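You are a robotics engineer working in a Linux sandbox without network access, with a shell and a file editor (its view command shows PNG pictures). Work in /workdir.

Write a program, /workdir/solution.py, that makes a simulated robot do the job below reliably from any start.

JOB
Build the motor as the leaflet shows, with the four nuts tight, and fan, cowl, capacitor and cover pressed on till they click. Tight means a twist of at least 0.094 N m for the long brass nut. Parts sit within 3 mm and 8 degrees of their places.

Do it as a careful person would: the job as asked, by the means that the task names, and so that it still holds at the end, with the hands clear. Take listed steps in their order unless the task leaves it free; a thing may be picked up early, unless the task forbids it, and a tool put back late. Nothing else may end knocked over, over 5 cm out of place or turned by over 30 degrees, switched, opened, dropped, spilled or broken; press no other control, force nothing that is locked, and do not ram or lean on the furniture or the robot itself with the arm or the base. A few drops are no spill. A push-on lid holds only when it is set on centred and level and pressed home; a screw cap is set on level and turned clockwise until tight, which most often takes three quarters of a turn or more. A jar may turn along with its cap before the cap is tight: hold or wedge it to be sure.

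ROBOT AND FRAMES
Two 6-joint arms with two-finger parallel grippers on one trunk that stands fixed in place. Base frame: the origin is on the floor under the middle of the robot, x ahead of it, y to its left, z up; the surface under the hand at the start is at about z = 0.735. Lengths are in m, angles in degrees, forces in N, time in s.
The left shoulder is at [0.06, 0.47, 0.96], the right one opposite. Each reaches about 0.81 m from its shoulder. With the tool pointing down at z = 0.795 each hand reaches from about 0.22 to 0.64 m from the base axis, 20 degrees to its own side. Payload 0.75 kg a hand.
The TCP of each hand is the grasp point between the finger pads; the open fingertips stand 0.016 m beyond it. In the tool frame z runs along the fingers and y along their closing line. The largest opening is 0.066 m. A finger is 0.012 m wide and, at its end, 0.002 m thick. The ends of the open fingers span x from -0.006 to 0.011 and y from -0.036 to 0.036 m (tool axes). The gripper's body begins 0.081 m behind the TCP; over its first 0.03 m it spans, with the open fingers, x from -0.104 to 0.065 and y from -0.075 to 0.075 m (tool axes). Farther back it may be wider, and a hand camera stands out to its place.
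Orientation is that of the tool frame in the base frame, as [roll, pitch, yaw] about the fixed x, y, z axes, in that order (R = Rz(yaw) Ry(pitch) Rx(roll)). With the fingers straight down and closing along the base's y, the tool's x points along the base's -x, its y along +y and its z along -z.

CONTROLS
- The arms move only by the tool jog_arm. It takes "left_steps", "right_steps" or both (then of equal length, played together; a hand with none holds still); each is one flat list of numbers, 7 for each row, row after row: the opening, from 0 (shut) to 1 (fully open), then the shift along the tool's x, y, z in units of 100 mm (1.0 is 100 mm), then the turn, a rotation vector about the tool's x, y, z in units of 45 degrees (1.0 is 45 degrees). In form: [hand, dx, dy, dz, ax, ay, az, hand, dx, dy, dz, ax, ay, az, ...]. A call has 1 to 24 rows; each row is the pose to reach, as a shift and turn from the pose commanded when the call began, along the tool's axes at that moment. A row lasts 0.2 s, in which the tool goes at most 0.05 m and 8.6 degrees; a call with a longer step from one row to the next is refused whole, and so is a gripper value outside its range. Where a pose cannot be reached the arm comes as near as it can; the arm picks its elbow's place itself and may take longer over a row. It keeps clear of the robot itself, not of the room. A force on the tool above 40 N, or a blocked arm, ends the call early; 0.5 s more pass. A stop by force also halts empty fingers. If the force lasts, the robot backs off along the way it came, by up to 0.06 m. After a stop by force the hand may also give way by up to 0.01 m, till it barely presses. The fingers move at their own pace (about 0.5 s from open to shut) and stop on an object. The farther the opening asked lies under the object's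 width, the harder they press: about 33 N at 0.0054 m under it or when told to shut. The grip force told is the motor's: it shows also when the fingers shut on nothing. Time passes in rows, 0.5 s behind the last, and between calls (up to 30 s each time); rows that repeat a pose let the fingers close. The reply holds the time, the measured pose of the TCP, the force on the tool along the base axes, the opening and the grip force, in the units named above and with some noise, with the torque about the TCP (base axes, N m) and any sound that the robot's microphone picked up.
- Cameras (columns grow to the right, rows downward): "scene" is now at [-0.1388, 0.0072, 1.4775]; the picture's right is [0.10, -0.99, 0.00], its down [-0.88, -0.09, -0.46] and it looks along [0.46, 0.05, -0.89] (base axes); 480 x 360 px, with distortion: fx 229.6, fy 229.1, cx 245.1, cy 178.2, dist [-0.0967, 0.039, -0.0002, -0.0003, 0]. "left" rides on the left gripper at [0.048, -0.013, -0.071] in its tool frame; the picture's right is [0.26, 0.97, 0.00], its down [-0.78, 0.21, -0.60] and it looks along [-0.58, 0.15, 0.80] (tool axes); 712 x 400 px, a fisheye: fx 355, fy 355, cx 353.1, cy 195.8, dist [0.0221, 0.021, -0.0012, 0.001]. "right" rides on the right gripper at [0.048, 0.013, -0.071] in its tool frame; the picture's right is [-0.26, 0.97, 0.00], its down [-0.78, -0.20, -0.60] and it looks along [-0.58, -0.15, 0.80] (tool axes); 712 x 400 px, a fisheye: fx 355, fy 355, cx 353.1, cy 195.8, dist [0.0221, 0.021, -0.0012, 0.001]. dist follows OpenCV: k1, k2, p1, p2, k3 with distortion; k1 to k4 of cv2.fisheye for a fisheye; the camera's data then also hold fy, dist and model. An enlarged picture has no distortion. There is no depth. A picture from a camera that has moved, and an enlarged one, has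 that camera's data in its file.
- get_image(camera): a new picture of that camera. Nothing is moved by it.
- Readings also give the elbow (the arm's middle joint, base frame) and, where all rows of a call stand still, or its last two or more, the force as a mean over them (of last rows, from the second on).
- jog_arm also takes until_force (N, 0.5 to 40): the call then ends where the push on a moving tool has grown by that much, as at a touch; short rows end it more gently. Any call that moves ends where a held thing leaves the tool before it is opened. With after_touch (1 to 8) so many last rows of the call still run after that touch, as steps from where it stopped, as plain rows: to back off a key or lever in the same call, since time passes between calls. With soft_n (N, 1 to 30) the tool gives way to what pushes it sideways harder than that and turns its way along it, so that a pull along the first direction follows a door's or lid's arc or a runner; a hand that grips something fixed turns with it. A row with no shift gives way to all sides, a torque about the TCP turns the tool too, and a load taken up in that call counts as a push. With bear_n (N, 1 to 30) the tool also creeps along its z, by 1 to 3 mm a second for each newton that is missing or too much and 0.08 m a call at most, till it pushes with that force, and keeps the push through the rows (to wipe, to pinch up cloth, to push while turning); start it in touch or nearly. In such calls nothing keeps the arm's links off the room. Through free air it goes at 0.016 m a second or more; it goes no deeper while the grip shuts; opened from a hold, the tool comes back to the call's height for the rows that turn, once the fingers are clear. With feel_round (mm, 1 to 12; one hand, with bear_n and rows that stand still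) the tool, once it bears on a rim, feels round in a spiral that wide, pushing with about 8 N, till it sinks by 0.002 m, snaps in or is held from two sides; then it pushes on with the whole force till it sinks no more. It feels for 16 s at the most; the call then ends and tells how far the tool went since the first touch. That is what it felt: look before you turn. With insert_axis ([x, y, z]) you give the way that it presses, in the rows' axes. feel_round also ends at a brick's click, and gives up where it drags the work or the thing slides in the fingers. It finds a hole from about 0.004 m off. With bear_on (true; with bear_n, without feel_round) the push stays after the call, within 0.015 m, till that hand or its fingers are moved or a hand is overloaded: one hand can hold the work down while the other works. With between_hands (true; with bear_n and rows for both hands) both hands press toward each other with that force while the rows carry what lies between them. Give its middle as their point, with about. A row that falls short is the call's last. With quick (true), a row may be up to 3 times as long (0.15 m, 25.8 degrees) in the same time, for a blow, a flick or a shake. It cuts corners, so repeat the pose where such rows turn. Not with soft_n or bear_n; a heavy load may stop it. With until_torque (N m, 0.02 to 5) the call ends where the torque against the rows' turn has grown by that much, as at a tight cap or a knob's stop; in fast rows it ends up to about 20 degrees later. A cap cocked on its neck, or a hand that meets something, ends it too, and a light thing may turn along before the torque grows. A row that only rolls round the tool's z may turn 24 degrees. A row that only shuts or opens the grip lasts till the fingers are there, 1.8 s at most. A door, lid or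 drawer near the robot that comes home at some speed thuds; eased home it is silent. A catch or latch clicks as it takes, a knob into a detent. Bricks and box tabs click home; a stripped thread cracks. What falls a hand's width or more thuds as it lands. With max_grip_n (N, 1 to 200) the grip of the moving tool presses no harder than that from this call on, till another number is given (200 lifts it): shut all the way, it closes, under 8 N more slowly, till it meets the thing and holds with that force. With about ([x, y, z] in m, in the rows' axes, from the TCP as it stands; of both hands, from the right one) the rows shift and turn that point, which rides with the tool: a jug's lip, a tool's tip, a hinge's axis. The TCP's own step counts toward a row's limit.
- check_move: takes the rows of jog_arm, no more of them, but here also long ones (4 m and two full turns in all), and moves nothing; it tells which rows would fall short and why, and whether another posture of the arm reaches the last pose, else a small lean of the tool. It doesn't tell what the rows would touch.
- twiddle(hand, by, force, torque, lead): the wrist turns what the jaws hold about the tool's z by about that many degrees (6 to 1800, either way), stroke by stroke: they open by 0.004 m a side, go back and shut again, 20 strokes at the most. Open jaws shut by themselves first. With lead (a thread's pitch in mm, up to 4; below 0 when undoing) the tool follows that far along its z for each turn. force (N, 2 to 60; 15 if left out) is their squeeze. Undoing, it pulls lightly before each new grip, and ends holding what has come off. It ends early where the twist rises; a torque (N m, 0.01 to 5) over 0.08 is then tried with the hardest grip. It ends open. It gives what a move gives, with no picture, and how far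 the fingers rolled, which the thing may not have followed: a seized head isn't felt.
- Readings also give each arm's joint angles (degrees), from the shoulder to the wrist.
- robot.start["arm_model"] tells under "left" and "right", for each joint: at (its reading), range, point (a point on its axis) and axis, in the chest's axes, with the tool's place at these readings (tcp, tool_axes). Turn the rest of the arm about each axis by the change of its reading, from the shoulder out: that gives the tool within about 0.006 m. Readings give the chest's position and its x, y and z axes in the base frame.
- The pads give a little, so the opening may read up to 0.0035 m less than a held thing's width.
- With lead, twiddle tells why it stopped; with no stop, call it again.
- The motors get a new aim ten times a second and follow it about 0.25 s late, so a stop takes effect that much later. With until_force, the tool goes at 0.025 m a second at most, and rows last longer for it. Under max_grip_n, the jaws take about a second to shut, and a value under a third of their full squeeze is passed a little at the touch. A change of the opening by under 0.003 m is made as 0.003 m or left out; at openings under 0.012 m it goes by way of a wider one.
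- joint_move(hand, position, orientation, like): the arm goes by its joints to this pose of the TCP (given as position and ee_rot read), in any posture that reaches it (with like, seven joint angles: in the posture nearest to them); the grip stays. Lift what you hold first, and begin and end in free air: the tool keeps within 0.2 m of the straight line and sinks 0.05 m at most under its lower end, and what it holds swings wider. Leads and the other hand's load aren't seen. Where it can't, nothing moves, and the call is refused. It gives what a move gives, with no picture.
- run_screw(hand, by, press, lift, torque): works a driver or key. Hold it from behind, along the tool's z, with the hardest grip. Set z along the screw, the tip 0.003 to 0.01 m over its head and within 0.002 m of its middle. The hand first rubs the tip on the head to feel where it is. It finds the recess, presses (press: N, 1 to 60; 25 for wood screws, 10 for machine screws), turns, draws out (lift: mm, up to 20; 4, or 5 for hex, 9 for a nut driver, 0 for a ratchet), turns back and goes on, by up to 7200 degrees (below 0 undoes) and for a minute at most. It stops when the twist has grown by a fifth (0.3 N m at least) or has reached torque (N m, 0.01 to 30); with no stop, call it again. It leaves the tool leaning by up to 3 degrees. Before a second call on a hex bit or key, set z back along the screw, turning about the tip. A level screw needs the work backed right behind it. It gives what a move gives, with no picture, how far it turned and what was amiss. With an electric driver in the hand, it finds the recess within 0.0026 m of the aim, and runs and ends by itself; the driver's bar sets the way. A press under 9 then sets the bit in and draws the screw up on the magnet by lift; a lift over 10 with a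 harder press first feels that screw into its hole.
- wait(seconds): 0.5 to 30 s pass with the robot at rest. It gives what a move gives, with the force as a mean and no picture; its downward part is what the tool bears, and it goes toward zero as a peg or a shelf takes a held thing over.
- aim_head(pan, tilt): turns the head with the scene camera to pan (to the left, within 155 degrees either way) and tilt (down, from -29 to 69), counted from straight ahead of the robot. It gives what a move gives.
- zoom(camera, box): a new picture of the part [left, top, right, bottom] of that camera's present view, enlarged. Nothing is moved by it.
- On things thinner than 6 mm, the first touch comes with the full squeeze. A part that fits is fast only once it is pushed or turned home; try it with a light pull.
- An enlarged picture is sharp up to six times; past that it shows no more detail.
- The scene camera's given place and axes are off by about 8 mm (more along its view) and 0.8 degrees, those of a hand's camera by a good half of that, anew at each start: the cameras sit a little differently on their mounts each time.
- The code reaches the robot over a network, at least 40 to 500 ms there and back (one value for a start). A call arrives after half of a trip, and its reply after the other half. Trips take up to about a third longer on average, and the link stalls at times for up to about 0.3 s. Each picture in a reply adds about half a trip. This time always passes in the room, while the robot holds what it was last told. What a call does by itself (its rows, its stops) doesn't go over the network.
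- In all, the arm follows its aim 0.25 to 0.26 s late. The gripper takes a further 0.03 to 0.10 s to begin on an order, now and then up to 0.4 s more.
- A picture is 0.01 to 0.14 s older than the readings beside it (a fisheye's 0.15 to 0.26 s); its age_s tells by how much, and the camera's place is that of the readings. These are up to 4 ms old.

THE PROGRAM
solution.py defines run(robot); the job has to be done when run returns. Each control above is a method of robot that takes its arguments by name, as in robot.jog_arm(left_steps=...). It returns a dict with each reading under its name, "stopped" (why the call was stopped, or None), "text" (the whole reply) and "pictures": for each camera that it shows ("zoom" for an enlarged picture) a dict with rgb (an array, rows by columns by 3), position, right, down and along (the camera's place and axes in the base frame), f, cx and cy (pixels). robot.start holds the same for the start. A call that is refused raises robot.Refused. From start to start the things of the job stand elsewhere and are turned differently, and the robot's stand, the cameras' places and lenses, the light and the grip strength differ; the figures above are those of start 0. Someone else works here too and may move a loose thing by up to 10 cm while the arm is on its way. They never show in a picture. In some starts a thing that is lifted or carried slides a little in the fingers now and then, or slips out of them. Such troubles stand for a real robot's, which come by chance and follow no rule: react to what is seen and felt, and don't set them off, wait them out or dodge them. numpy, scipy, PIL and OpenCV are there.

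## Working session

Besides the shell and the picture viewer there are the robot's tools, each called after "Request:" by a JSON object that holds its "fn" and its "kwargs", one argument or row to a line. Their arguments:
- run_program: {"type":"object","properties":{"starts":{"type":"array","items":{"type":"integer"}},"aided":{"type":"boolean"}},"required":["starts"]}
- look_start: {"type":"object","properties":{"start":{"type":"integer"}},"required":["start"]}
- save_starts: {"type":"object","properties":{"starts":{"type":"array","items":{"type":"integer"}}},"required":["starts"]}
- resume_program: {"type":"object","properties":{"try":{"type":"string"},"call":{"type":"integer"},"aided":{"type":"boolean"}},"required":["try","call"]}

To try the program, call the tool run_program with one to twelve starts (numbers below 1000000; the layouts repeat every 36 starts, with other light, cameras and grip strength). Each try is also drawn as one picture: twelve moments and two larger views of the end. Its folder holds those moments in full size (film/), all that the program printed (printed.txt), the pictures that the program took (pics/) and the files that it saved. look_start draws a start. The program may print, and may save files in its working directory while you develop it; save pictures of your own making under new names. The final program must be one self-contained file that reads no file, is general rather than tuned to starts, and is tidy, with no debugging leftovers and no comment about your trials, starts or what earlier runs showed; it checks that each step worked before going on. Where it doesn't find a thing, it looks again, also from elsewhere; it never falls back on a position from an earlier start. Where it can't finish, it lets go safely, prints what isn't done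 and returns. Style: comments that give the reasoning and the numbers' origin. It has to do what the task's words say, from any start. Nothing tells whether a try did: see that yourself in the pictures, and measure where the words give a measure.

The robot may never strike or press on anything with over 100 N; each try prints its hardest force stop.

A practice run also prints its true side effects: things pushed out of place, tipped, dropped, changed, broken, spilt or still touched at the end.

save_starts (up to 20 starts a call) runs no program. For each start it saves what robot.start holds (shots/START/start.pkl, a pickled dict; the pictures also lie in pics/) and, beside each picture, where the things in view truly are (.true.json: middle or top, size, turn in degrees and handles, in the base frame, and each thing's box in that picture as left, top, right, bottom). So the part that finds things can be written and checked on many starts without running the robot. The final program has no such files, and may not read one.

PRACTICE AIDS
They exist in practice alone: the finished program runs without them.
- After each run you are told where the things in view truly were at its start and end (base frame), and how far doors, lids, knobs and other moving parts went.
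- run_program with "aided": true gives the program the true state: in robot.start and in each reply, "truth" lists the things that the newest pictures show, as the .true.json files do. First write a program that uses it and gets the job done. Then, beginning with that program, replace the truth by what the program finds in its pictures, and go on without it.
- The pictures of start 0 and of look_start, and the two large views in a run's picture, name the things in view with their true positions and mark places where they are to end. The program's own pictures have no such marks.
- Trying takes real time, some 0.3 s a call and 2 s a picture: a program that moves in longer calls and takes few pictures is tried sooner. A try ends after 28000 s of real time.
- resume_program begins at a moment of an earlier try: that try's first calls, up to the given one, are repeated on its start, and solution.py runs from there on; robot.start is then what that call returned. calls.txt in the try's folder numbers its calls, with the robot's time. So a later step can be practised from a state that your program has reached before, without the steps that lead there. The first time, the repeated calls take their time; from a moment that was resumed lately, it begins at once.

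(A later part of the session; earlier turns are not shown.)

Request:
{"fn": "run_program", "kwargs": {
  "starts": [0,1,7,14],
  "aided": true
}}

```text
start 0: the program ran to its end; ended at 156 s after 74 calls; force stops 1, the hardest at 43 N; side effects: mo wave is still touched; mo base is still touched; picture: runs/014_start0/film.png
truly, at the start (base frame, m): wave spring middle [0.267, 0.21, 0.756], turned -90.0 degrees; small ball bearing middle [0.267, 0.27, 0.757], turned -90.0 degrees; small ball bearing middle [0.267, 0.33, 0.757], turned -90.0 degrees; small stator middle [0.416, 0.22, 0.783], turned 41.0 degrees; small rotor middle [0.416, 0.309, 0.81], turned 132.0 degrees; top end shield middle [0.224, 0.099, 0.759], turned -162.0 degrees; tie rod washer middle [0.262, -0.1, 0.756], turned -90.0 degrees; tie rod washer middle [0.262, -0.148, 0.756], turned -90.0 degrees; tie rod washer middle [0.262, -0.196, 0.756], turned -90.0 degrees; tie rod washer middle [0.262, -0.244, 0.756], turned -90.0 degrees; slinger ring middle [0.477, 0.33, 0.755], turned -90.0 degrees; long brass nut middle [0.312, 0.235, 0.756], turned -49.0 degrees; long brass nut middle [0.384, -0.2, 0.756], turned 6.0 degrees; long brass nut middle [0.493, -0.274, 0.756], turned 135.0 degrees; long brass nut middle [0.309, -0.303, 0.756], turned 55.0 degrees; cooling fan middle [0.544, -0.207, 0.754], turned -161.0 degrees
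truly, at the end (base frame, m): wave spring middle [0.395, 0.042, 0.822], turned -25.0 degrees; small ball bearing middle [0.267, 0.27, 0.757], turned -90.0 degrees; small ball bearing middle [0.267, 0.33, 0.757], turned -90.0 degrees; small stator middle [0.416, 0.22, 0.783], turned 41.0 degrees; small rotor middle [0.416, 0.309, 0.81], turned 132.0 degrees; top end shield middle [0.224, 0.099, 0.759], turned -162.0 degrees; tie rod washer middle [0.262, -0.1, 0.756], turned -90.0 degrees; tie rod washer middle [0.262, -0.148, 0.756], turned -90.0 degrees; tie rod washer middle [0.262, -0.196, 0.756], turned -90.0 degrees; tie rod washer middle [0.262, -0.244, 0.756], turned -90.0 degrees; long brass nut middle [0.312, 0.235, 0.756], turned -49.0 degrees; long brass nut middle [0.384, -0.2, 0.756], turned 6.0 degrees; long brass nut middle [0.493, -0.274, 0.756], turned 135.0 degrees; long brass nut middle [0.309, -0.303, 0.756], turned 55.0 degrees; cooling fan middle [0.544, -0.207, 0.754], turned -161.0 degrees; fan cowl middle [0.443, -0.111, 0.763], turned 177.0 degrees
ol's z of": [130.0, -210.0]}
   ! jog_arm  {"left joints allow a turn about the tool's z of": [130.0, -210.0]}
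   ! jog_arm  {"left joints allow a turn about the tool's z of": [130.0, -210.0]}
   ! jog_arm  {"left joints allow a turn about the tool's z of": [130.0, -210.0]}
   ! jog_arm  {"left joints allow a turn about the tool's z of": [130.0, -210.0]}
   ! jog_arm  {"left joints allow a turn about the tool's z of": [130.0, -210.0]}
   ! jog_arm  {"left joints allow a turn about the tool's z of": [130.0, -210.0]}
   ! jog_arm  {"left joints allow a turn about the tool's z of": [130.0, -210.0]}
   ! jog_arm  {"left joints allow a turn about the tool's z of": [130.0, -210.0]}
   ! jog_arm  {"left joints allow a turn about the tool's z of": [130.0, -210.0]}
   ! jog_arm time_s: 155.8|left_position: [0.3948, 0.0457, 0.8391]|left_ee_rot: [-176.8, 11.6, 94.4]|left_contact_force: [1.1, -0.8, 3.9]|left_ft_torque: [0.59, 0.01, 0.18]|left_gripper_width: 0.025|left_finger_fo {'stopped in row 5 (left hand)': 'the force on the tool passed its limit at 43 N (the readings are from after the stop); the commanded pose is now the measured one', "left joints allow a turn about the tool's z of": [130.0, -210.0], 'stops so far': '1, the hardest at 43 N'}
TROUBLE the left arm was stopped: stopped in row 5 (left hand): the force on the tool passed its limit at 43 N (the readings are from after the stop); the commanded pose is now the measured one
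Traceback (most recent call last):
  File "solution.py", line 1436, in run
    try: main(robot)
         ~~~~^^^^^^^
  File "solution.py", line 1513, in main
    try: one(f,robot)
         ~~~^^^^^^^^^
  File "solution.py", line 1490, in one
    f.insert(plan,goal,eyes)
    ~~~~~~~~^^^^^^^^^^^^^^^^
  File "solution.py", line 1334, in insert
    arm.close_in(T, arm.held[:3, 3])
    ~~~~~~~~~~~~^^^^^^^^^^^^^^^^^^^^
  File "solution.py", line 789, in close_in
    self.run_along(T, slant, (14, 11, 8.5, 6, 4, 2.3, 1, 0))
    ~~~~~~~~~~~~~~^^^^^^^^^^^^^^^^^^^^^^^^^^^^^^^^^^^^^^^^^^
  File "solution.py", line 768, in run_along
    self.follow(path[1:], before=path[0])
    ~~~~~~~~~~~^^^^^^^^^^^^^^^^^^^^^^^^^^
  File "solution.py", line 741, in follow
    raise Trouble(f"the {self.side} arm was stopped: {stopped}")
<run_path>.Trouble: the left arm was stopped: stopped in row 5 (left hand): the force on the tool passed its limit at 43 N (the readings are from after the stop); the commanded pose is now the measured one

calls 75 real 157 cpu 7

start 1: the program ran to its end; ended at 836 s after 481 calls; force stops 0; side effects: none; picture: runs/014_start1/film.png
truly, at the start (base frame, m): wave spring middle [0.367, 0.21, 0.756], turned -90.0 degrees; small ball bearing middle [0.367, 0.27, 0.757], turned -90.0 degrees; small ball bearing middle [0.367, 0.33, 0.757], turned -90.0 degrees; small stator middle [0.356, 0.138, 0.783], turned -14.0 degrees; small rotor middle [0.518, 0.307, 0.81], turned 17.0 degrees; top end shield middle [0.636, 0.225, 0.759], turned 136.0 degrees; tie rod washer middle [0.362, -0.1, 0.756], turned -90.0 degrees; tie rod washer middle [0.362, -0.148, 0.756], turned -90.0 degrees; tie rod washer middle [0.362, -0.196, 0.756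], turned -90.0 degrees; tie rod washer middle [0.362, -0.244, 0.756], turned -90.0 degrees; slinger ring middle [0.577, 0.33, 0.755], turned -90.0 degrees; long brass nut middle [0.393, -0.215, 0.756], turned -38.0 degrees; long brass nut middle [0.637, -0.24, 0.756], turned 98.0 degrees; long brass nut middle [0.337, -0.322, 0.756], turned 6.0 degrees; cooling fan middle [0.479, -0.167, 0.754], turned -153.0 degrees; fan cowl middle [0.611, 0.107, 0.763], turned -105.0 degrees
truly, at the end (base frame, m): wave spring middle [0.494, 0.05, 0.79], turned 24.0 degrees; small ball bearing middle [0.494, 0.05, 0.855], turned -149.0 degrees; small ball bearing middle [0.494, 0.049, 0.794], turned 121.0 degrees; small stator middle [0.494, 0.05, 0.825], turned 0.0 degrees; small rotor middle [0.494, 0.049, 0.828], turned -10.0 degrees; top end shield middle [0.494, 0.05, 0.863], turned 91.0 degrees; tie rod washer middle [0.521, 0.078, 0.868], turned -62.0 degrees; tie rod washer middle [0.445, 0.071, 0.756], turned 25.0 degrees; tie rod washer middle [0.466, 0.022, 0.868], turned -38.0 degrees; tie rod washer middle [0.522, 0.022, 0.868], turned -179.0 degrees; slinger ring middle [0.577, 0.33, 0.755], turned -90.0 degrees; long brass nut middle [0.522, 0.078, 0.88], turned -135.0 degrees; long brass nut middle [0.59, 0.045, 0.756], turned -46.0 degrees; long brass nut middle [0.637, -0.24, 0.756], turned 98.0 degrees; long brass nut middle [0.337, -0.322, 0.756], turned 6.0 degrees; cooling fan middle [0.479, -0.167, 0.754], turned -153.0 degrees
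joints allow a turn about the tool's z of": [110.0, -240.0]}
    stroke t 799 w 12.0 f 32 [-0.37 -0.62 -0.45] [-0.3  -0.03 -0.3 ] roll 0.01 [-2.0, -4.4, 0.4] [0.1, 0.06, 0.02] 
   ! zoom  {'2.28 times; it has an f, cx and cy of its own': ''}
   ! zoom  {'5.73 times; it has an f, cx and cy of its own': ''}
    align 0.36 [0.23 0.02 0.44]
    align 0.00 [0. 0. 0.]
   measure 0.86 [-0.21  0.42 -0.77] [-0.28  1.72 -1.94] at [ 27.79  28.42 125.55] tilt 1.7
   ! jog_arm  {"right joints allow a turn about the tool's z of": [110.0, -240.0]}
    stroke t 805 w 12.2 f 33 [-1.46 -0.43 -0.91] [-0.3   0.29 -0.44] roll -0.16 [-0.4, -2.7, 0.2] [-0.07, 0.11, 0.04] 
   ! jog_arm  {"right joints allow a turn about the tool's z of": [110.0, -240.0]}
    stroke t 810 w 12.2 f 33 [-1.76 -0.23 -0.61] [-0.14  0.03 -0.55] roll 0.50 [-0.5, -3.2, -0.1] [-0.07, 0.09, 0.08] 
   ! jog_arm  {"right joints allow a turn about the tool's z of": [110.0, -240.0]}
    stroke t 815 w 12.0 f 33 [-1.76  0.07 -0.91] [-0.3  -0.03 -0.4 ] roll 0.27 [-0.9, -4.1, -0.1] [0.03, 0.11, 0.08] 
   ! jog_arm  {"right joints allow a turn about the tool's z of": [110.0, -240.0]}
    stroke t 821 w 12.0 f 33 [-1.96 -0.03 -1.01] [-0.34  0.06 -0.1 ] roll 0.09 [-1.2, -4.1, -0.1] [0.05, -0.12, 0.05] 
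   ! jog_arm  {"right joints allow a turn about the tool's z of": [110.0, -240.0]}
    stroke t 826 w 12.0 f 34 [-1.96 -0.23 -1.11] [-0.34  0.06 -0.5 ] roll 0.26 [-0.5, -3.8, 0.8] [-0.03, 0.09, 0.04] 
   ! jog_arm  {"right joints allow a turn about the tool's z of": [110.0, -240.0]}
    stroke t 831 w 12.0 f 33 [-1.56 -0.13 -0.71] [-0.23  0.1  -0.64] roll 0.21 [1.0, -1.7, 0.8] [0.02, 0.06, 0.09] 
   ! zoom  {'2.23 times; it has an f, cx and cy of its own': ''}
   ! zoom  {'5.73 times; it has an f, cx and cy of its own': ''}
    align 1.00 [0.35 0.25 0.28]
    align 0.00 [0. 0. 0.]
   measure 0.93 [ 0.19 -0.28 -1.21] [-0.22  1.9   0.83] at [ 28.19  27.72 124.34] tilt 1.9
   ! jog_arm  {'left_mean force': [-0.2, -0.11, 0.06], "right joints allow a turn about the tool's z of": [110.0, -240.0], 'right_mean force': [-2.51, -4.84, 0.31]}
   ! jog_arm  {"right joints allow a turn about the tool's z of": [110.0, -230.0]}
   ! zoom  {'2.37 times; it has an f, cx and cy of its own': ''}
   ! zoom  {'5.72 times; it has an f, cx and cy of its own': ''}
    align 0.00 [0. 0. 0.]
    align 0.00 [0. 0. 0.]
   measure 0.90 [0.68 0.39 3.14] [-0.21  0.72 -1.37] at [ 28.68  28.39 124.79] tilt 0.7
  => gap 3.1
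calls 482 real 1388 cpu 41

start 7: the program ran to its end; ended at 499 s after 249 calls; force stops 0; side effects: mo bearing0 is still touched; picture: runs/014_start7/film.png
truly, at the start (base frame, m): wave spring middle [0.417, 0.11, 0.756], turned -90.0 degrees; small ball bearing middle [0.417, 0.17, 0.757], turned -90.0 degrees; small ball bearing middle [0.417, 0.23, 0.757], turned -90.0 degrees; small stator middle [0.408, 0.025, 0.783], turned -6.0 degrees; small rotor middle [0.53, 0.26, 0.81], turned -84.0 degrees; top end shield middle [0.691, 0.302, 0.759], turned -122.0 degrees; tie rod washer middle [0.412, -0.2, 0.756], turned -90.0 degrees; tie rod washer middle [0.412, -0.248, 0.756], turned -90.0 degrees; tie rod washer middle [0.412, -0.296, 0.756], turned -90.0 degrees; tie rod washer middle [0.412, -0.344, 0.756], turned -90.0 degrees; slinger ring middle [0.627, 0.23, 0.755], turned -90.0 degrees; long brass nut middle [0.491, 0.108, 0.756], turned -147.0 degrees; long brass nut middle [0.408, -0.043, 0.756], turned -44.0 degrees; long brass nut middle [0.37, -0.105, 0.756], turned -180.0 degrees; cooling fan middle [0.67, -0.181, 0.754], turned -117.0 degrees; fan cowl middle [0.62, -0.308, 0.763], turned 143.0 degrees
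truly, at the end (base frame, m): wave spring middle [0.542, -0.05, 0.79], turned 15.0 degrees; small ball bearing middle [0.543, -0.052, 0.921], turned 142.0 degrees; small ball bearing middle [0.542, -0.05, 0.794], turned 148.0 degrees; small stator middle [0.542, -0.049, 0.825], turned -82.0 degrees; small rotor middle [0.542, -0.05, 0.828], turned 5.0 degrees; top end shield middle [0.691, 0.302, 0.759], turned -122.0 degrees; tie rod washer middle [0.412, -0.2, 0.756], turned -90.0 degrees; tie rod washer middle [0.412, -0.248, 0.756], turned -90.0 degrees; tie rod washer middle [0.412, -0.296, 0.756], turned -90.0 degrees; tie rod washer middle [0.412, -0.344, 0.756], turned -90.0 degrees; slinger ring middle [0.627, 0.23, 0.755], turned -90.0 degrees; long brass nut middle [0.491, 0.108, 0.756], turned -147.0 degrees; long brass nut middle [0.626, -0.079, 0.756], turned -51.0 degrees; long brass nut middle [0.408, -0.043, 0.756], turned -44.0 degrees; long brass nut middle [0.37, -0.105, 0.756], turned -180.0 degrees; cooling fan middle [0.67, -0.181, 0.754], turned -117.0 degrees
0.78 168.66] tilt 3.9
   ! jog_arm  {"left joints allow a turn about the tool's z of": [170.0, -180.0]}
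   ! jog_arm  {"left joints allow a turn about the tool's z of": [160.0, -180.0]}
   ! jog_arm  {"left joints allow a turn about the tool's z of": [160.0, -180.0]}
   ! jog_arm  {"left joints allow a turn about the tool's z of": [170.0, -180.0]}
   ! jog_arm  {"left joints allow a turn about the tool's z of": [160.0, -180.0]}
   ! jog_arm  {"left joints allow a turn about the tool's z of": [160.0, -180.0]}
   ! jog_arm  {"left joints allow a turn about the tool's z of": [170.0, -180.0]}
   ! jog_arm  {"left joints allow a turn about the tool's z of": [160.0, -180.0]}
   ! jog_arm  {"left joints allow a turn about the tool's z of": [160.0, -180.0]}
   ! jog_arm  {"left joints allow a turn about the tool's z of": [160.0, -180.0]}
    sink [ -0.24  -0.87 144.69] lag 5.2 [0.0, -0.7, 2.3]
   ! jog_arm  {'left_mean force': [0.2, -0.03, 2.25], 'right_mean force': [-0.52, -0.42, 0.15], "left joints allow a turn about the tool's z of": [160.0, -180.0]}
    bear [ -3.02   3.19 119.41] [0.4, 0.3, 2.8]
   ! jog_arm  {"left joints allow a turn about the tool's z of": [170.0, -180.0]}
   ! zoom  {'2.80 times; it has an f, cx and cy of its own': ''}
   ! zoom  {'5.12 times; it has an f, cx and cy of its own': ''}
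    align 1.00 [-0.13 -0.36  0.19]
    align 1.00 [-0.41 -0.08 -0.09]
   measure 0.77 [ 0.56 -0.5  -1.58] [-3.48 -4.37 -0.  ] at [  1.68  -1.91 169.81] tilt 5.8
TROUBLE out of the left arm's reach
Traceback (most recent call last):
  File "solution.py", line 1436, in run
    try: main(robot)
         ~~~~^^^^^^^
  File "solution.py", line 1513, in main
    try: one(f,robot)
         ~~~^^^^^^^^^
  File "solution.py", line 1490, in one
    f.insert(plan,goal,eyes)
    ~~~~~~~~^^^^^^^^^^^^^^^^
  File "solution.py", line 1334, in insert
    arm.close_in(T, arm.held[:3, 3])
    ~~~~~~~~~~~~^^^^^^^^^^^^^^^^^^^^
  File "solution.py", line 784, in close_in
    self.glide(shifted(T, self.offset + 26 * MM * slant), 10 * MM)
    ~~~~~~~~~~^^^^^^^^^^^^^^^^^^^^^^^^^^^^^^^^^^^^^^^^^^^^^^^^^^^^
  File "solution.py", line 763, in glide
    self.follow(self.postures([blend(start, T, share) for share in eased(rows)]), hold)
                ~~~~~~~~~~~~~^^^^^^^^^^^^^^^^^^^^^^^^^^^^^^^^^^^^^^^^^^^^^^^^^^^
  File "solution.py", line 746, in postures
    raise Trouble(f"out of the {self.side} arm's reach")
<run_path>.Trouble: out of the left arm's reach

calls 250 real 554 cpu 17

start 14: the program ran to its end; ended at 128 s after 75 calls; force stops 0; side effects: none; picture: runs/014_start14/film.png
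truly, at the start (base frame, m): wave spring middle [0.317, 0.16, 0.756], turned -90.0 degrees; small ball bearing middle [0.317, 0.22, 0.757], turned -90.0 degrees; small ball bearing middle [0.317, 0.28, 0.757], turned -90.0 degrees; small stator middle [0.391, 0.189, 0.783], turned 54.0 degrees; small rotor middle [0.462, 0.261, 0.81], turned 178.0 degrees; top end shield middle [0.59, 0.225, 0.759], turned 176.0 degrees; tie rod washer middle [0.312, -0.15, 0.756], turned -90.0 degrees; tie rod washer middle [0.312, -0.198, 0.756], turned -90.0 degrees; tie rod washer middle [0.312, -0.246, 0.756], turned -90.0 degrees; tie rod washer middle [0.312, -0.294, 0.756], turned -90.0 degrees; slinger ring middle [0.527, 0.28, 0.755], turned -90.0 degrees; long brass nut middle [0.284, -0.059, 0.756], turned 144.0 degrees; long brass nut middle [0.483, -0.252, 0.756], turned -161.0 degrees; long brass nut middle [0.452, -0.117, 0.756], turned -133.0 degrees; long brass nut middle [0.469, -0.205, 0.756], turned -131.0 degrees; cooling fan middle [0.591, 0.078, 0.754], turned 107.0 degrees
truly, at the end (base frame, m): wave spring middle [0.442, 0.0, 0.79], turned -90.0 degrees; small ball bearing middle [0.317, 0.22, 0.757], turned -90.0 degrees; small ball bearing middle [0.317, 0.28, 0.757], turned -90.0 degrees; small stator middle [0.391, 0.189, 0.783], turned 54.0 degrees; small rotor middle [0.462, 0.261, 0.81], turned 178.0 degrees; top end shield middle [0.59, 0.225, 0.759], turned 176.0 degrees; tie rod washer middle [0.312, -0.15, 0.756], turned -90.0 degrees; tie rod washer middle [0.312, -0.198, 0.756], turned -90.0 degrees; tie rod washer middle [0.312, -0.246, 0.756], turned -90.0 degrees; tie rod washer middle [0.312, -0.294, 0.756], turned -90.0 degrees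; slinger ring middle [0.527, 0.28, 0.755], turned -90.0 degrees; long brass nut middle [0.284, -0.059, 0.756], turned 144.0 degrees; long brass nut middle [0.483, -0.252, 0.756], turned -161.0 degrees; long brass nut middle [0.452, -0.117, 0.756], turned -133.0 degrees; long brass nut middle [0.469, -0.205, 0.756], turned -131.0 degrees; cooling fan middle [0.591, 0.078, 0.754], turned 107.0 degrees
m  {"right joints allow a turn about the tool's z of": [150.0, -190.0]}
   ! jog_arm  {"right joints allow a turn about the tool's z of": [160.0, -190.0]}
   ! jog_arm  {"right joints allow a turn about the tool's z of": [150.0, -190.0]}
   ! jog_arm  {"right joints allow a turn about the tool's z of": [150.0, -190.0]}
   ! jog_arm  {"right joints allow a turn about the tool's z of": [160.0, -190.0]}
   ! jog_arm  {"right joints allow a turn about the tool's z of": [150.0, -190.0]}
   ! jog_arm  {"right joints allow a turn about the tool's z of": [150.0, -190.0]}
   ! jog_arm  {"right joints allow a turn about the tool's z of": [150.0, -190.0]}
    sink [-0.21 -0.28 54.83] lag 0.8 [0.1, 0.8, 1.4]
   ! jog_arm  {"right joints allow a turn about the tool's z of": [150.0, -190.0], 'right_mean force': [-0.47, 0.3, 1.92], 'left_mean force': [-2.06, 1.78, -0.08]}
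   ! jog_arm time_s: 127.7|left_position: [0.4867, 0.0856, 0.9767]|left_ee_rot: [178.7, 20.2, 66.6]|left_contact_force: [-1.3, 1.9, -0.9]|left_ft_torque: [0.04, 0.02, 0.01]|left_gripper_width: 0.066|left_finger_fo {'stopped in row 4 (right hand)': 'the held thing left the tool; the commanded pose is now the measured one', "right joints allow a turn about the tool's z of": [160.0, -190.0]}
TROUBLE the right arm was stopped: stopped in row 4 (right hand): the held thing left the tool; the commanded pose is now the measured one
Traceback (most recent call last):
  File "solution.py", line 1436, in run
    try: main(robot)
         ~~~~^^^^^^^
  File "solution.py", line 1513, in main
    try: one(f,robot)
         ~~~^^^^^^^^^
  File "solution.py", line 1501, in one
    f.let_go(arm,plan.grasp,max(22*MM,goal.entry+14*MM-goal.release if kind is not COWL else 0))
    ~~~~~~~~^^^^^^^^^^^^^^^^^^^^^^^^^^^^^^^^^^^^^^^^^^^^^^^^^^^^^^^^^^^^^^^^^^^^^^^^^^^^^^^^^^^^
  File "solution.py", line 1361, in let_go
    arm.glide(shifted(arm.tool, rise * UP), 6 * MM, hold=1)
    ~~~~~~~~~^^^^^^^^^^^^^^^^^^^^^^^^^^^^^^^^^^^^^^^^^^^^^^
  File "solution.py", line 763, in glide
    self.follow(self.postures([blend(start, T, share) for share in eased(rows)]), hold)
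    ~~~~~~~~~~~^^^^^^^^^^^^^^^^^^^^^^^^^^^^^^^^^^^^^^^^^^^^^^^^^^^^^^^^^^^^^^^^^^^^^^^^
  File "solution.py", line 741, in follow
    raise Trouble(f"the {self.side} arm was stopped: {stopped}")
<run_path>.Trouble: the right arm was stopped: stopped in row 4 (right hand): the held thing left the tool; the commanded pose is now the measured one

calls 76 real 138 cpu 7
```

```bash
cd /workdir; cat > pr.sh <<'E'
#!/bin/bash
# pr.sh RUN_START : printed text without noise
f=$(ls -d /workdir/runs/$1 | tail -1); if [ -f $f/out.txt ]; then cat $f/out.txt; else cat $f/printed.txt; fi | grep -v "joints allow\|it has an f\|align\|^cal \|fingers 0\|fingers 1" | cut -c1-${2:-150}
E
chmod +x pr.sh; ./pr.sh 014_start1
```

```text
   ! wait  {'left_mean force': [3.21, -0.46, 1.53], 'right_mean force': [0.42, 0.54, 0.0]}
   ! wait  {'left_mean force': [3.03, -0.44, 1.1], 'right_mean force': [0.12, 0.37, -0.24]}
   ! wait  {'left_mean force': [2.83, -0.1, 1.37], 'right_mean force': [0.38, 0.45, 0.0]}
   ! wait  {'left_mean force': [1.0, -0.19, 0.02], 'right_mean force': [3.24, 0.28, 1.08]}
   ! wait  {'left_mean force': [1.04, -0.17, -0.27], 'right_mean force': [2.65, 0.78, 1.44]}
   ! wait  {'left_mean force': [0.32, -0.2, -0.07], 'right_mean force': [2.37, -0.28, 0.52]}
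left rms [0.16 0.18 0.11] [0.02 0.01 0.03]
right rms [0.09 0.1  0.08] [0.02 0.02 0.02]
0 wave spring left lean 35 heading -45 cost 5.0 t 65
   measure 0.96 [ 0.05  0.04 -0.13] [-0.12 -0.27 -4.54] at [-124.95  160.04    7.87] tilt 0.3
   at grasp [-0.58 -0.42 -0.38] [ 0.26 -0.13 -0.09]
   width 24.8 force 9.5
   measure 0.95 [ 0.66 -0.05 -0.74] [-1.59  1.05 -0.96] at [ 0.36  0.2  80.13] tilt 2.1
    sink [-0.23 -0.11 54.15] lag 0.1 [-1.2, 0.5, 3.6]
   measure 1.00 [-0.48 -0.27 -0.06] [ 0.47 -0.73 -1.56] at [-0.48 -0.27 41.94] tilt 0.9
  => gap -0.1
1 bearing left lean 35 heading -45 cost 5.2 t 112
   measure 0.92 [ 0.16 -0.31 -0.1 ] [-0.15 -0.04  0.  ] at [-124.49  278.93    5.9 ] tilt 0.2
   at grasp [-0.62 -0.3  -0.21] [-0.01  0.03  0.05]
   width 24.2 force 18.7
   measure 0.75 [ 1.81 -1.09  0.06] [-0.56 -0.46  0.  ] at [ 1.33 -0.32 78.28] tilt 0.4
    sink [-0.32 -0.63 47.39] lag 0.2 [1.1, -0.9, 1.0]
    sink [-0.17 -0.83 47.3 ] lag 0.3 [1.6, -0.6, 4.1]
   measure 0.88 [ 0.02 -0.25 -0.18] [ 1.33 -0.01 -0.  ] at [ 0.02 -0.25 43.32] tilt 1.3
  => gap -0.2
2 stator left lean 25 heading -0 cost 1.5 t 172
   measure 0.83 [ 1.25 -0.04 -0.37] [-0.09 -0.14  0.  ] at [-135.51   87.94   -0.37] tilt 0.2
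   at grasp [ 0.22  0.51 -0.39] [-0.04 -0.    0.02]
   width 59.7 force 33.1
   measure 0.82 [-0.41  0.46  0.09] [-0.02  0.3  -0.  ] at [ 0.48 -1.73 77.72] tilt 0.3
    sink [ 0.15  0.46 42.06] lag -0.7 [-1.5, 1.1, -2.4]
    sink [ 1.3   0.02 41.78] lag 1.1 [-0.7, -1.4, 1.0]
    press 6 [  1.04  -0.23 103.85] [1.1, -3.0, 14.5]
   measure 0.75 [0.23 0.23 0.11] [0.09 0.3  0.  ] at [ 0.23  0.23 41.76] tilt 0.3
  => gap 0.1
3 rotor left lean 25 heading -45 cost 0.7 t 225
   measure 0.88 [ 0.04 -0.38 -0.18] [-0.12 -0.03 -0.  ] at [ 26.04 256.62  -0.68] tilt 0.1
   at grasp [-0.17  0.02 -0.32] [ 0.06  0.04 -0.13]
   width 9.4 force 33.0
   measure 0.80 [0.49 0.53 0.11] [0.16 0.01 0.  ] at [ 1.18 -0.75 88.35] tilt 0.2
    sink [ 0.04 -0.68 58.33] lag 3.3 [0.8, 0.3, -0.5]
    sink [ 0.08 -0.64 53.04] lag 4.0 [-0.2, 0.5, -1.6]
    bear [-6.76  6.24 31.15] [2.5, -2.8, 0.7]
   measure 0.52 [ 3.53 -3.1   0.25] [-1.24 -1.51 -0.  ] at [ 2.53 -2.05 85.04] tilt 1.6
    sink [-0.04  0.16 55.63] lag 0.6 [0.6, -1.4, -1.8]
    sink [ 0.15 -0.25 49.72] lag 0.7 [0.8, 0.2, -2.1]
    sink [-0.46  0.15 42.62] lag -0.4 [-0.5, 0.6, -1.1]
    sink [ 0.03  0.15 36.7 ] lag -0.3 [0.2, 0.6, -1.3]
    sink [ 0.32 -0.26 30.69] lag -0.3 [-0.4, -0.4, -1.1]
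    sink [-0.04 -0.02 25.1 ] lag 0.1 [0.3, -0.9, -1.4]
    sink [ 1.   -1.11 21.23] lag 2.2 [1.5, -0.6, 3.0]
    sink [ 2.3  -2.56 21.29] lag 5.7 [-0.8, 1.7, 5.9]
    bear [ 2.75 -2.82 21.11] [0.2, -0.1, 14.8]
   measure 0.76 [-2.49  2.39 -3.85] [ 0.72  0.91 -0.  ] at [-1.37  2.54 81.76] tilt 1.0
    sink [-0.12  0.53 56.55] lag 1.5 [1.8, -0.3, -1.6]
    sink [ 0.27 -0.27 51.24] lag 2.2 [0.6, -0.5, -0.5]
    sink [ 0.16 -0.27 44.83] lag 1.8 [0.1, -0.2, -1.2]
    sink [ 0.05 -0.58 38.43] lag 1.4 [1.0, -0.6, -1.7]
    sink [ 0.2  -0.75 33.73] lag 2.7 [-0.3, 0.3, -1.3]
    sink [-0.51 -0.36 27.43] lag 2.4 [0.0, -0.1, -0.8]
    sink [-0.03 -0.52 21.2 ] lag 2.2 [0.5, 0.6, -1.3]
    sink [-0.64 -0.22 17.49] lag 2.0 [-3.4, 3.8, 0.7]
    press 6 [ -0.66  -0.78 133.25] [-1.0, 0.7, 11.6]
   measure 0.86 [-0.4  -0.39  0.79] [0.2  0.16 0.  ] at [-0.4  -0.39 17.29] tilt 0.3
  => gap 0.8
4 bearing left lean 15 heading -45 cost 0.6 t 338
   measure 0.86 [0.07 0.04 0.11] [ 0.01 -0.03  0.  ] at [-125.46  219.7     6.11] tilt 0.0
   at grasp [0.34 0.12 0.61] [ 0.07  0.43 -0.07]
   width 24.3 force 20.0
   measure 0.74 [ 1.2  -0.23 -0.12] [ 0.67  0.1  -0.  ] at [  2.61  -0.97 172.03] tilt 0.5
    sink [ -0.85  -0.04 137.64] lag -1.9 [2.1, -1.2, 2.2]
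    sink [ -0.82  -0.37 131.94] lag -1.6 [2.9, -0.8, 1.5]
    sink [ -1.1    0.   127.24] lag -0.2 [2.9, -1.4, 2.0]
    sink [ -0.86  -0.6  122.04] lag 0.6 [1.6, -0.2, 0.9]
    sink [ -0.56  -0.89 116.74] lag 1.2 [0.5, -0.1, 0.8]
    sink [ -0.37  -0.89 110.43] lag 0.9 [0.1, 0.4, 1.2]
    sink [ -0.67  -0.89 104.13] lag 0.6 [0.3, 0.0, 0.8]
    sink [ -0.44  -1.02 103.63] lag 2.1 [0.6, -1.2, 4.9]
    press 6 [  0.17  -2.39 107.48] [1.3, -1.0, 13.1]
   measure 0.80 [-0.32 -0.89  0.93] [ 0.03  0.38 -0.  ] at [ -0.32  -0.89 103.43] tilt 0.4
  => gap 0.9
5 top end shield left lean 20 heading -68 cost 0.6 t 405
   measure 0.83 [ 0.06 -0.22 -0.6 ] [ 0.    0.2  -0.01] at [143.25 174.86  -0.6 ] tilt 0.2
   at grasp [ 0.96 -0.35 -0.59] [ 0.11  0.06 -0.12]
   width 52.2 force 32.9
   measure 0.79 [ 0.76 -0.61 -0.17] [-0.3   0.04 -0.05] at [ -0.92   1.58 163.07] tilt 0.6
    sink [ -1.69  -1.   127.98] lag -3.0 [1.0, -1.2, 0.8]
    sink [ -1.19  -1.04 122.18] lag -2.8 [0.7, 0.0, 0.6]
    sink [ -0.66  -0.28 117.58] lag -1.4 [1.1, -0.3, 1.0]
    sink [ -0.61  -0.29 111.27] lag -1.7 [0.6, 0.8, 1.0]
    sink [ -0.74  -0.12 105.27] lag -1.7 [2.0, -0.6, 1.1]
    sink [ -0.42  -0.77 103.87] lag 1.3 [-2.6, 3.1, 4.6]
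    press 6 [ -1.33   0.75 122.54] [-0.5, 0.7, 15.0]
   measure 0.82 [-0.03 -0.41  0.16] [ 0.06 -0.01 -0.51] at [ -0.03  -0.41 103.76] tilt 0.1
  => gap 0.2
6 washer left lean 30 heading 7 cost 2.5 t 463
   measure 0.83 [ 0.78  0.28 -0.18] [-0.02  0.1   0.  ] at [-129.99 -149.76    7.82] tilt 0.1
   at grasp [-0.08  0.4  -0.89] [ 0.35  0.2  -0.35]
   width 13.4 force 10.1
   measure 0.71 [ 2.36  0.46 -2.36] [-0.35  1.34  0.  ] at [ 31.01  28.97 154.19] tilt 1.6
    sink [ 27.89  27.71 131.21] lag 3.3 [1.2, -0.2, 2.3]
    sink [ 27.79  27.57 129.71] lag 4.2 [0.1, -0.3, 1.7]
    bear [ 26.07  28.24 119.61] [-0.3, 1.5, 10.4]
   measure 0.92 [0.   0.35 0.03] [-0.75  0.37 -0.  ] at [ 28.    28.35 119.68] tilt 0.8
  => gap 0.0
7 washer right lean 40 heading 23 cost 4.6 t 518
   measure 0.74 [-0.85  0.26 -0.4 ] [-0.09 -0.3  -0.  ] at [-128.79 -198.41    7.6 ] tilt 0.3
   at grasp [-0.34  0.11 -0.48] [-0.08 -0.04 -0.04]
   width 13.4 force 9.7
   measure 0.52 [-1.43  1.83  3.56] [ 3.77 -1.1   0.03] at [-27.66  32.29 171.26] tilt 4.6
    sink [-25.55  27.54 129.94] lag 2.0 [-5.0, -6.0, 3.7]
    sink [-26.    28.41 127.56] lag 2.0 [1.9, 4.3, 2.7]
   measure 0.61 [-0.09 -0.37  5.53] [-1.15 -3.66  0.  ] at [-28.09  27.63 125.18] tilt 3.8
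  => gap 5.8
8 washer right lean 25 heading 45 cost 1.5 t 588
   measure 0.80 [ 0.75 -0.52 -0.13] [ 0.09  0.07 -0.  ] at [-129.76 -245.72    7.87] tilt 0.1
   at grasp [0.62 0.04 0.74] [ 0.2   0.34 -0.3 ]
   width 14.2 force 10.3
   measure 0.72 [0.46 0.6  0.2 ] [ 2.22  2.04 -0.01] at [-28.46 -24.59 158.47] tilt 3.0
    sink [-28.81 -28.75 130.23] lag 2.3 [-4.0, -4.6, 1.1]
    sink [-28.51 -28.11 127.73] lag 2.2 [-1.2, -1.1, 1.6]
   measure 0.74 [ 0.3   0.11 -0.15] [0.71 0.57 0.  ] at [-27.7  -27.89 119.5 ] tilt 0.9
  => gap -0.1
9 washer right lean 35 heading 68 cost 4.5 t 632
   measure 0.92 [-0.28 -0.12 -0.26] [-0.11 -0.16 -0.  ] at [-129.5  -294.64    7.74] tilt 0.2
   at grasp [ 0.22 -0.02  0.78] [ 0.02 -0.3   0.06]
   width 13.8 force 10.1
   measure 0.80 [ 0.22  0.21 -0.41] [-0.09  0.03 -0.  ] at [ 27.72 -26.08 159.9 ] tilt 0.2
    sink [ 28.14 -28.29 129.43] lag 1.5 [0.0, 1.6, 1.9]
    sink [ 28.15 -28.46 127.53] lag 2.0 [0.8, 0.3, 1.7]
   measure 0.92 [ 0.07  0.53 -0.28] [ 1.45 -0.47 -0.  ] at [ 28.07 -27.47 119.37] tilt 1.5
  => gap -0.3
10 nut right lean 55 heading 75 cost 6.7 t 691
   measure 0.92 [-0.9   0.85 -0.46] [0.05 0.06 1.77] at [ -98.65 -265.55   -0.46] tilt 0.1
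   at grasp [0.34 0.31 0.18] [-0.26  0.1   0.26]
   width 12.2 force 32.8
   measure 0.92 [ 0.74  1.23 -0.85] [-2.15 -0.05  0.3 ] at [ 29.25  30.48 159.25] tilt 2.2
    sink [ 27.78  27.64 131.82] lag 2.8 [0.6, -0.4, 2.0]
    stroke t 736 w 12.2 f 34 [-0.23  0.15  3.6 ] [-0.17 -0.18 -0.4 ] roll -0.33 [-1.4, -2.7, -2.0] [0.07, 0.1, 0.05] 
   measure 0.88 [-0.11 -0.66 -4.23] [-0.12  1.48  2.57] at [ 27.89  27.34 127.59] tilt 1.5
    stroke t 742 w 12.2 f 33 [-1.18 -0.2  -0.29] [-0.23  0.11 -0.13] roll -0.06 [-1.6, -4.5, 0.1] [0.11, 0.06, 0.06] 
    stroke t 747 w 12.2 f 33 [-1.28 -0.5  -0.19] [ 0.03 -0.22 -0.27] roll 0.95 [-4.2, -7.0, 0.5] [0.0, 0.05, 0.02] 
    stroke t 752 w 12.0 f 33 [-0.68 -0.5  -0.39] [-0.21 -0.1  -0.21] roll 0.27 [-4.0, -8.0, 1.2] [0.05, 0.05, 0.03] 
    stroke t 757 w 12.0 f 33 [-0.18 -0.7   0.31] [ 0.09 -0.2  -0.19] roll 0.68 [-5.0, -9.3, 1.3] [0.09, 0.11, 0.01] 
    stroke t 762 w 12.0 f 33 [-0.18 -0.5   0.31] [-0.1  -0.05 -0.35] roll 0.18 [-2.0, -5.7, 0.4] [0.05, 0.05, 0.05] 
    stroke t 768 w 12.0 f 33 [-0.58 -0.5  -0.49] [-0.28  0.09 -0.61] roll -0.03 [-2.8, -5.2, 0.9] [0.07, 0.09, 0.01] 
   measure 0.91 [ 0.01 -0.1  -1.27] [-0.29  1.75  2.6 ] at [ 28.01  27.9  126.32] tilt 1.8
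    stroke t 773 w 12.0 f 34 [-0.47 -0.72  0.15] [ 0.14 -0.18 -0.21] roll 0.83 [-5.3, -8.7, 0.9] [0.02, 0.0, -0.01] 
    stroke t 779 w 12.0 f 33 [-0.57 -0.72  0.15] [-0.12 -0.17 -0.33] roll 0.51 [-3.7, -6.1, -0.9] [0.09, 0.03, 0.06] 
    stroke t 784 w 12.0 f 33 [-0.27 -0.62 -1.15] [-0.06 -0.15 -0.35] roll 0.63 [-3.9, -6.4, 0.5] [-0.08, 0.11, 0.04] 
    stroke t 789 w 12.0 f 33 [-0.87 -0.62 -0.55] [-0.32  0.18 -0.61] roll -0.11 [-0.5, -3.5, -0.1] [0.08, 0.04, 0.04] 
    stroke t 794 w 12.0 f 33 [-0.37 -0.42 -0.45] [-0.26 -0.12 -0.59] roll 0.24 [0.2, -1.7, -1.0] [0.06, 0.09, 0.04] 
    stroke t 799 w 12.0 f 32 [-0.37 -0.62 -0.45] [-0.3  -0.03 -0.3 ] roll 0.01 [-2.0, -4.4, 0.4] [0.1, 0.06, 0.02] 
   measure 0.86 [-0.21  0.42 -0.77] [-0.28  1.72 -1.94] at [ 27.79  28.42 125.55] tilt 1.7
    stroke t 805 w 12.2 f 33 [-1.46 -0.43 -0.91] [-0.3   0.29 -0.44] roll -0.16 [-0.4, -2.7, 0.2] [-0.07, 0.11, 0.04] 
    stroke t 810 w 12.2 f 33 [-1.76 -0.23 -0.61] [-0.14  0.03 -0.55] roll 0.50 [-0.5, -3.2, -0.1] [-0.07, 0.09, 0.08] 
    stroke t 815 w 12.0 f 33 [-1.76  0.07 -0.91] [-0.3  -0.03 -0.4 ] roll 0.27 [-0.9, -4.1, -0.1] [0.03, 0.11, 0.08] 
    stroke t 821 w 12.0 f 33 [-1.96 -0.03 -1.01] [-0.34  0.06 -0.1 ] roll 0.09 [-1.2, -4.1, -0.1] [0.05, -0.12, 0.05] 
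    stroke t 826 w 12.0 f 34 [-1.96 -0.23 -1.11] [-0.34  0.06 -0.5 ] roll 0.26 [-0.5, -3.8, 0.8] [-0.03, 0.09, 0.04] 
    stroke t 831 w 12.0 f 33 [-1.56 -0.13 -0.71] [-0.23  0.1  -0.64] roll 0.21 [1.0, -1.7, 0.8] [0.02, 0.06, 0.09] 
   measure 0.93 [ 0.19 -0.28 -1.21] [-0.22  1.9   0.83] at [ 28.19  27.72 124.34] tilt 1.9
   measure 0.90 [0.68 0.39 3.14] [-0.21  0.72 -1.37] at [ 28.68  28.39 124.79] tilt 0.7
  => gap 3.1
calls 482 real 1388 cpu 41
```

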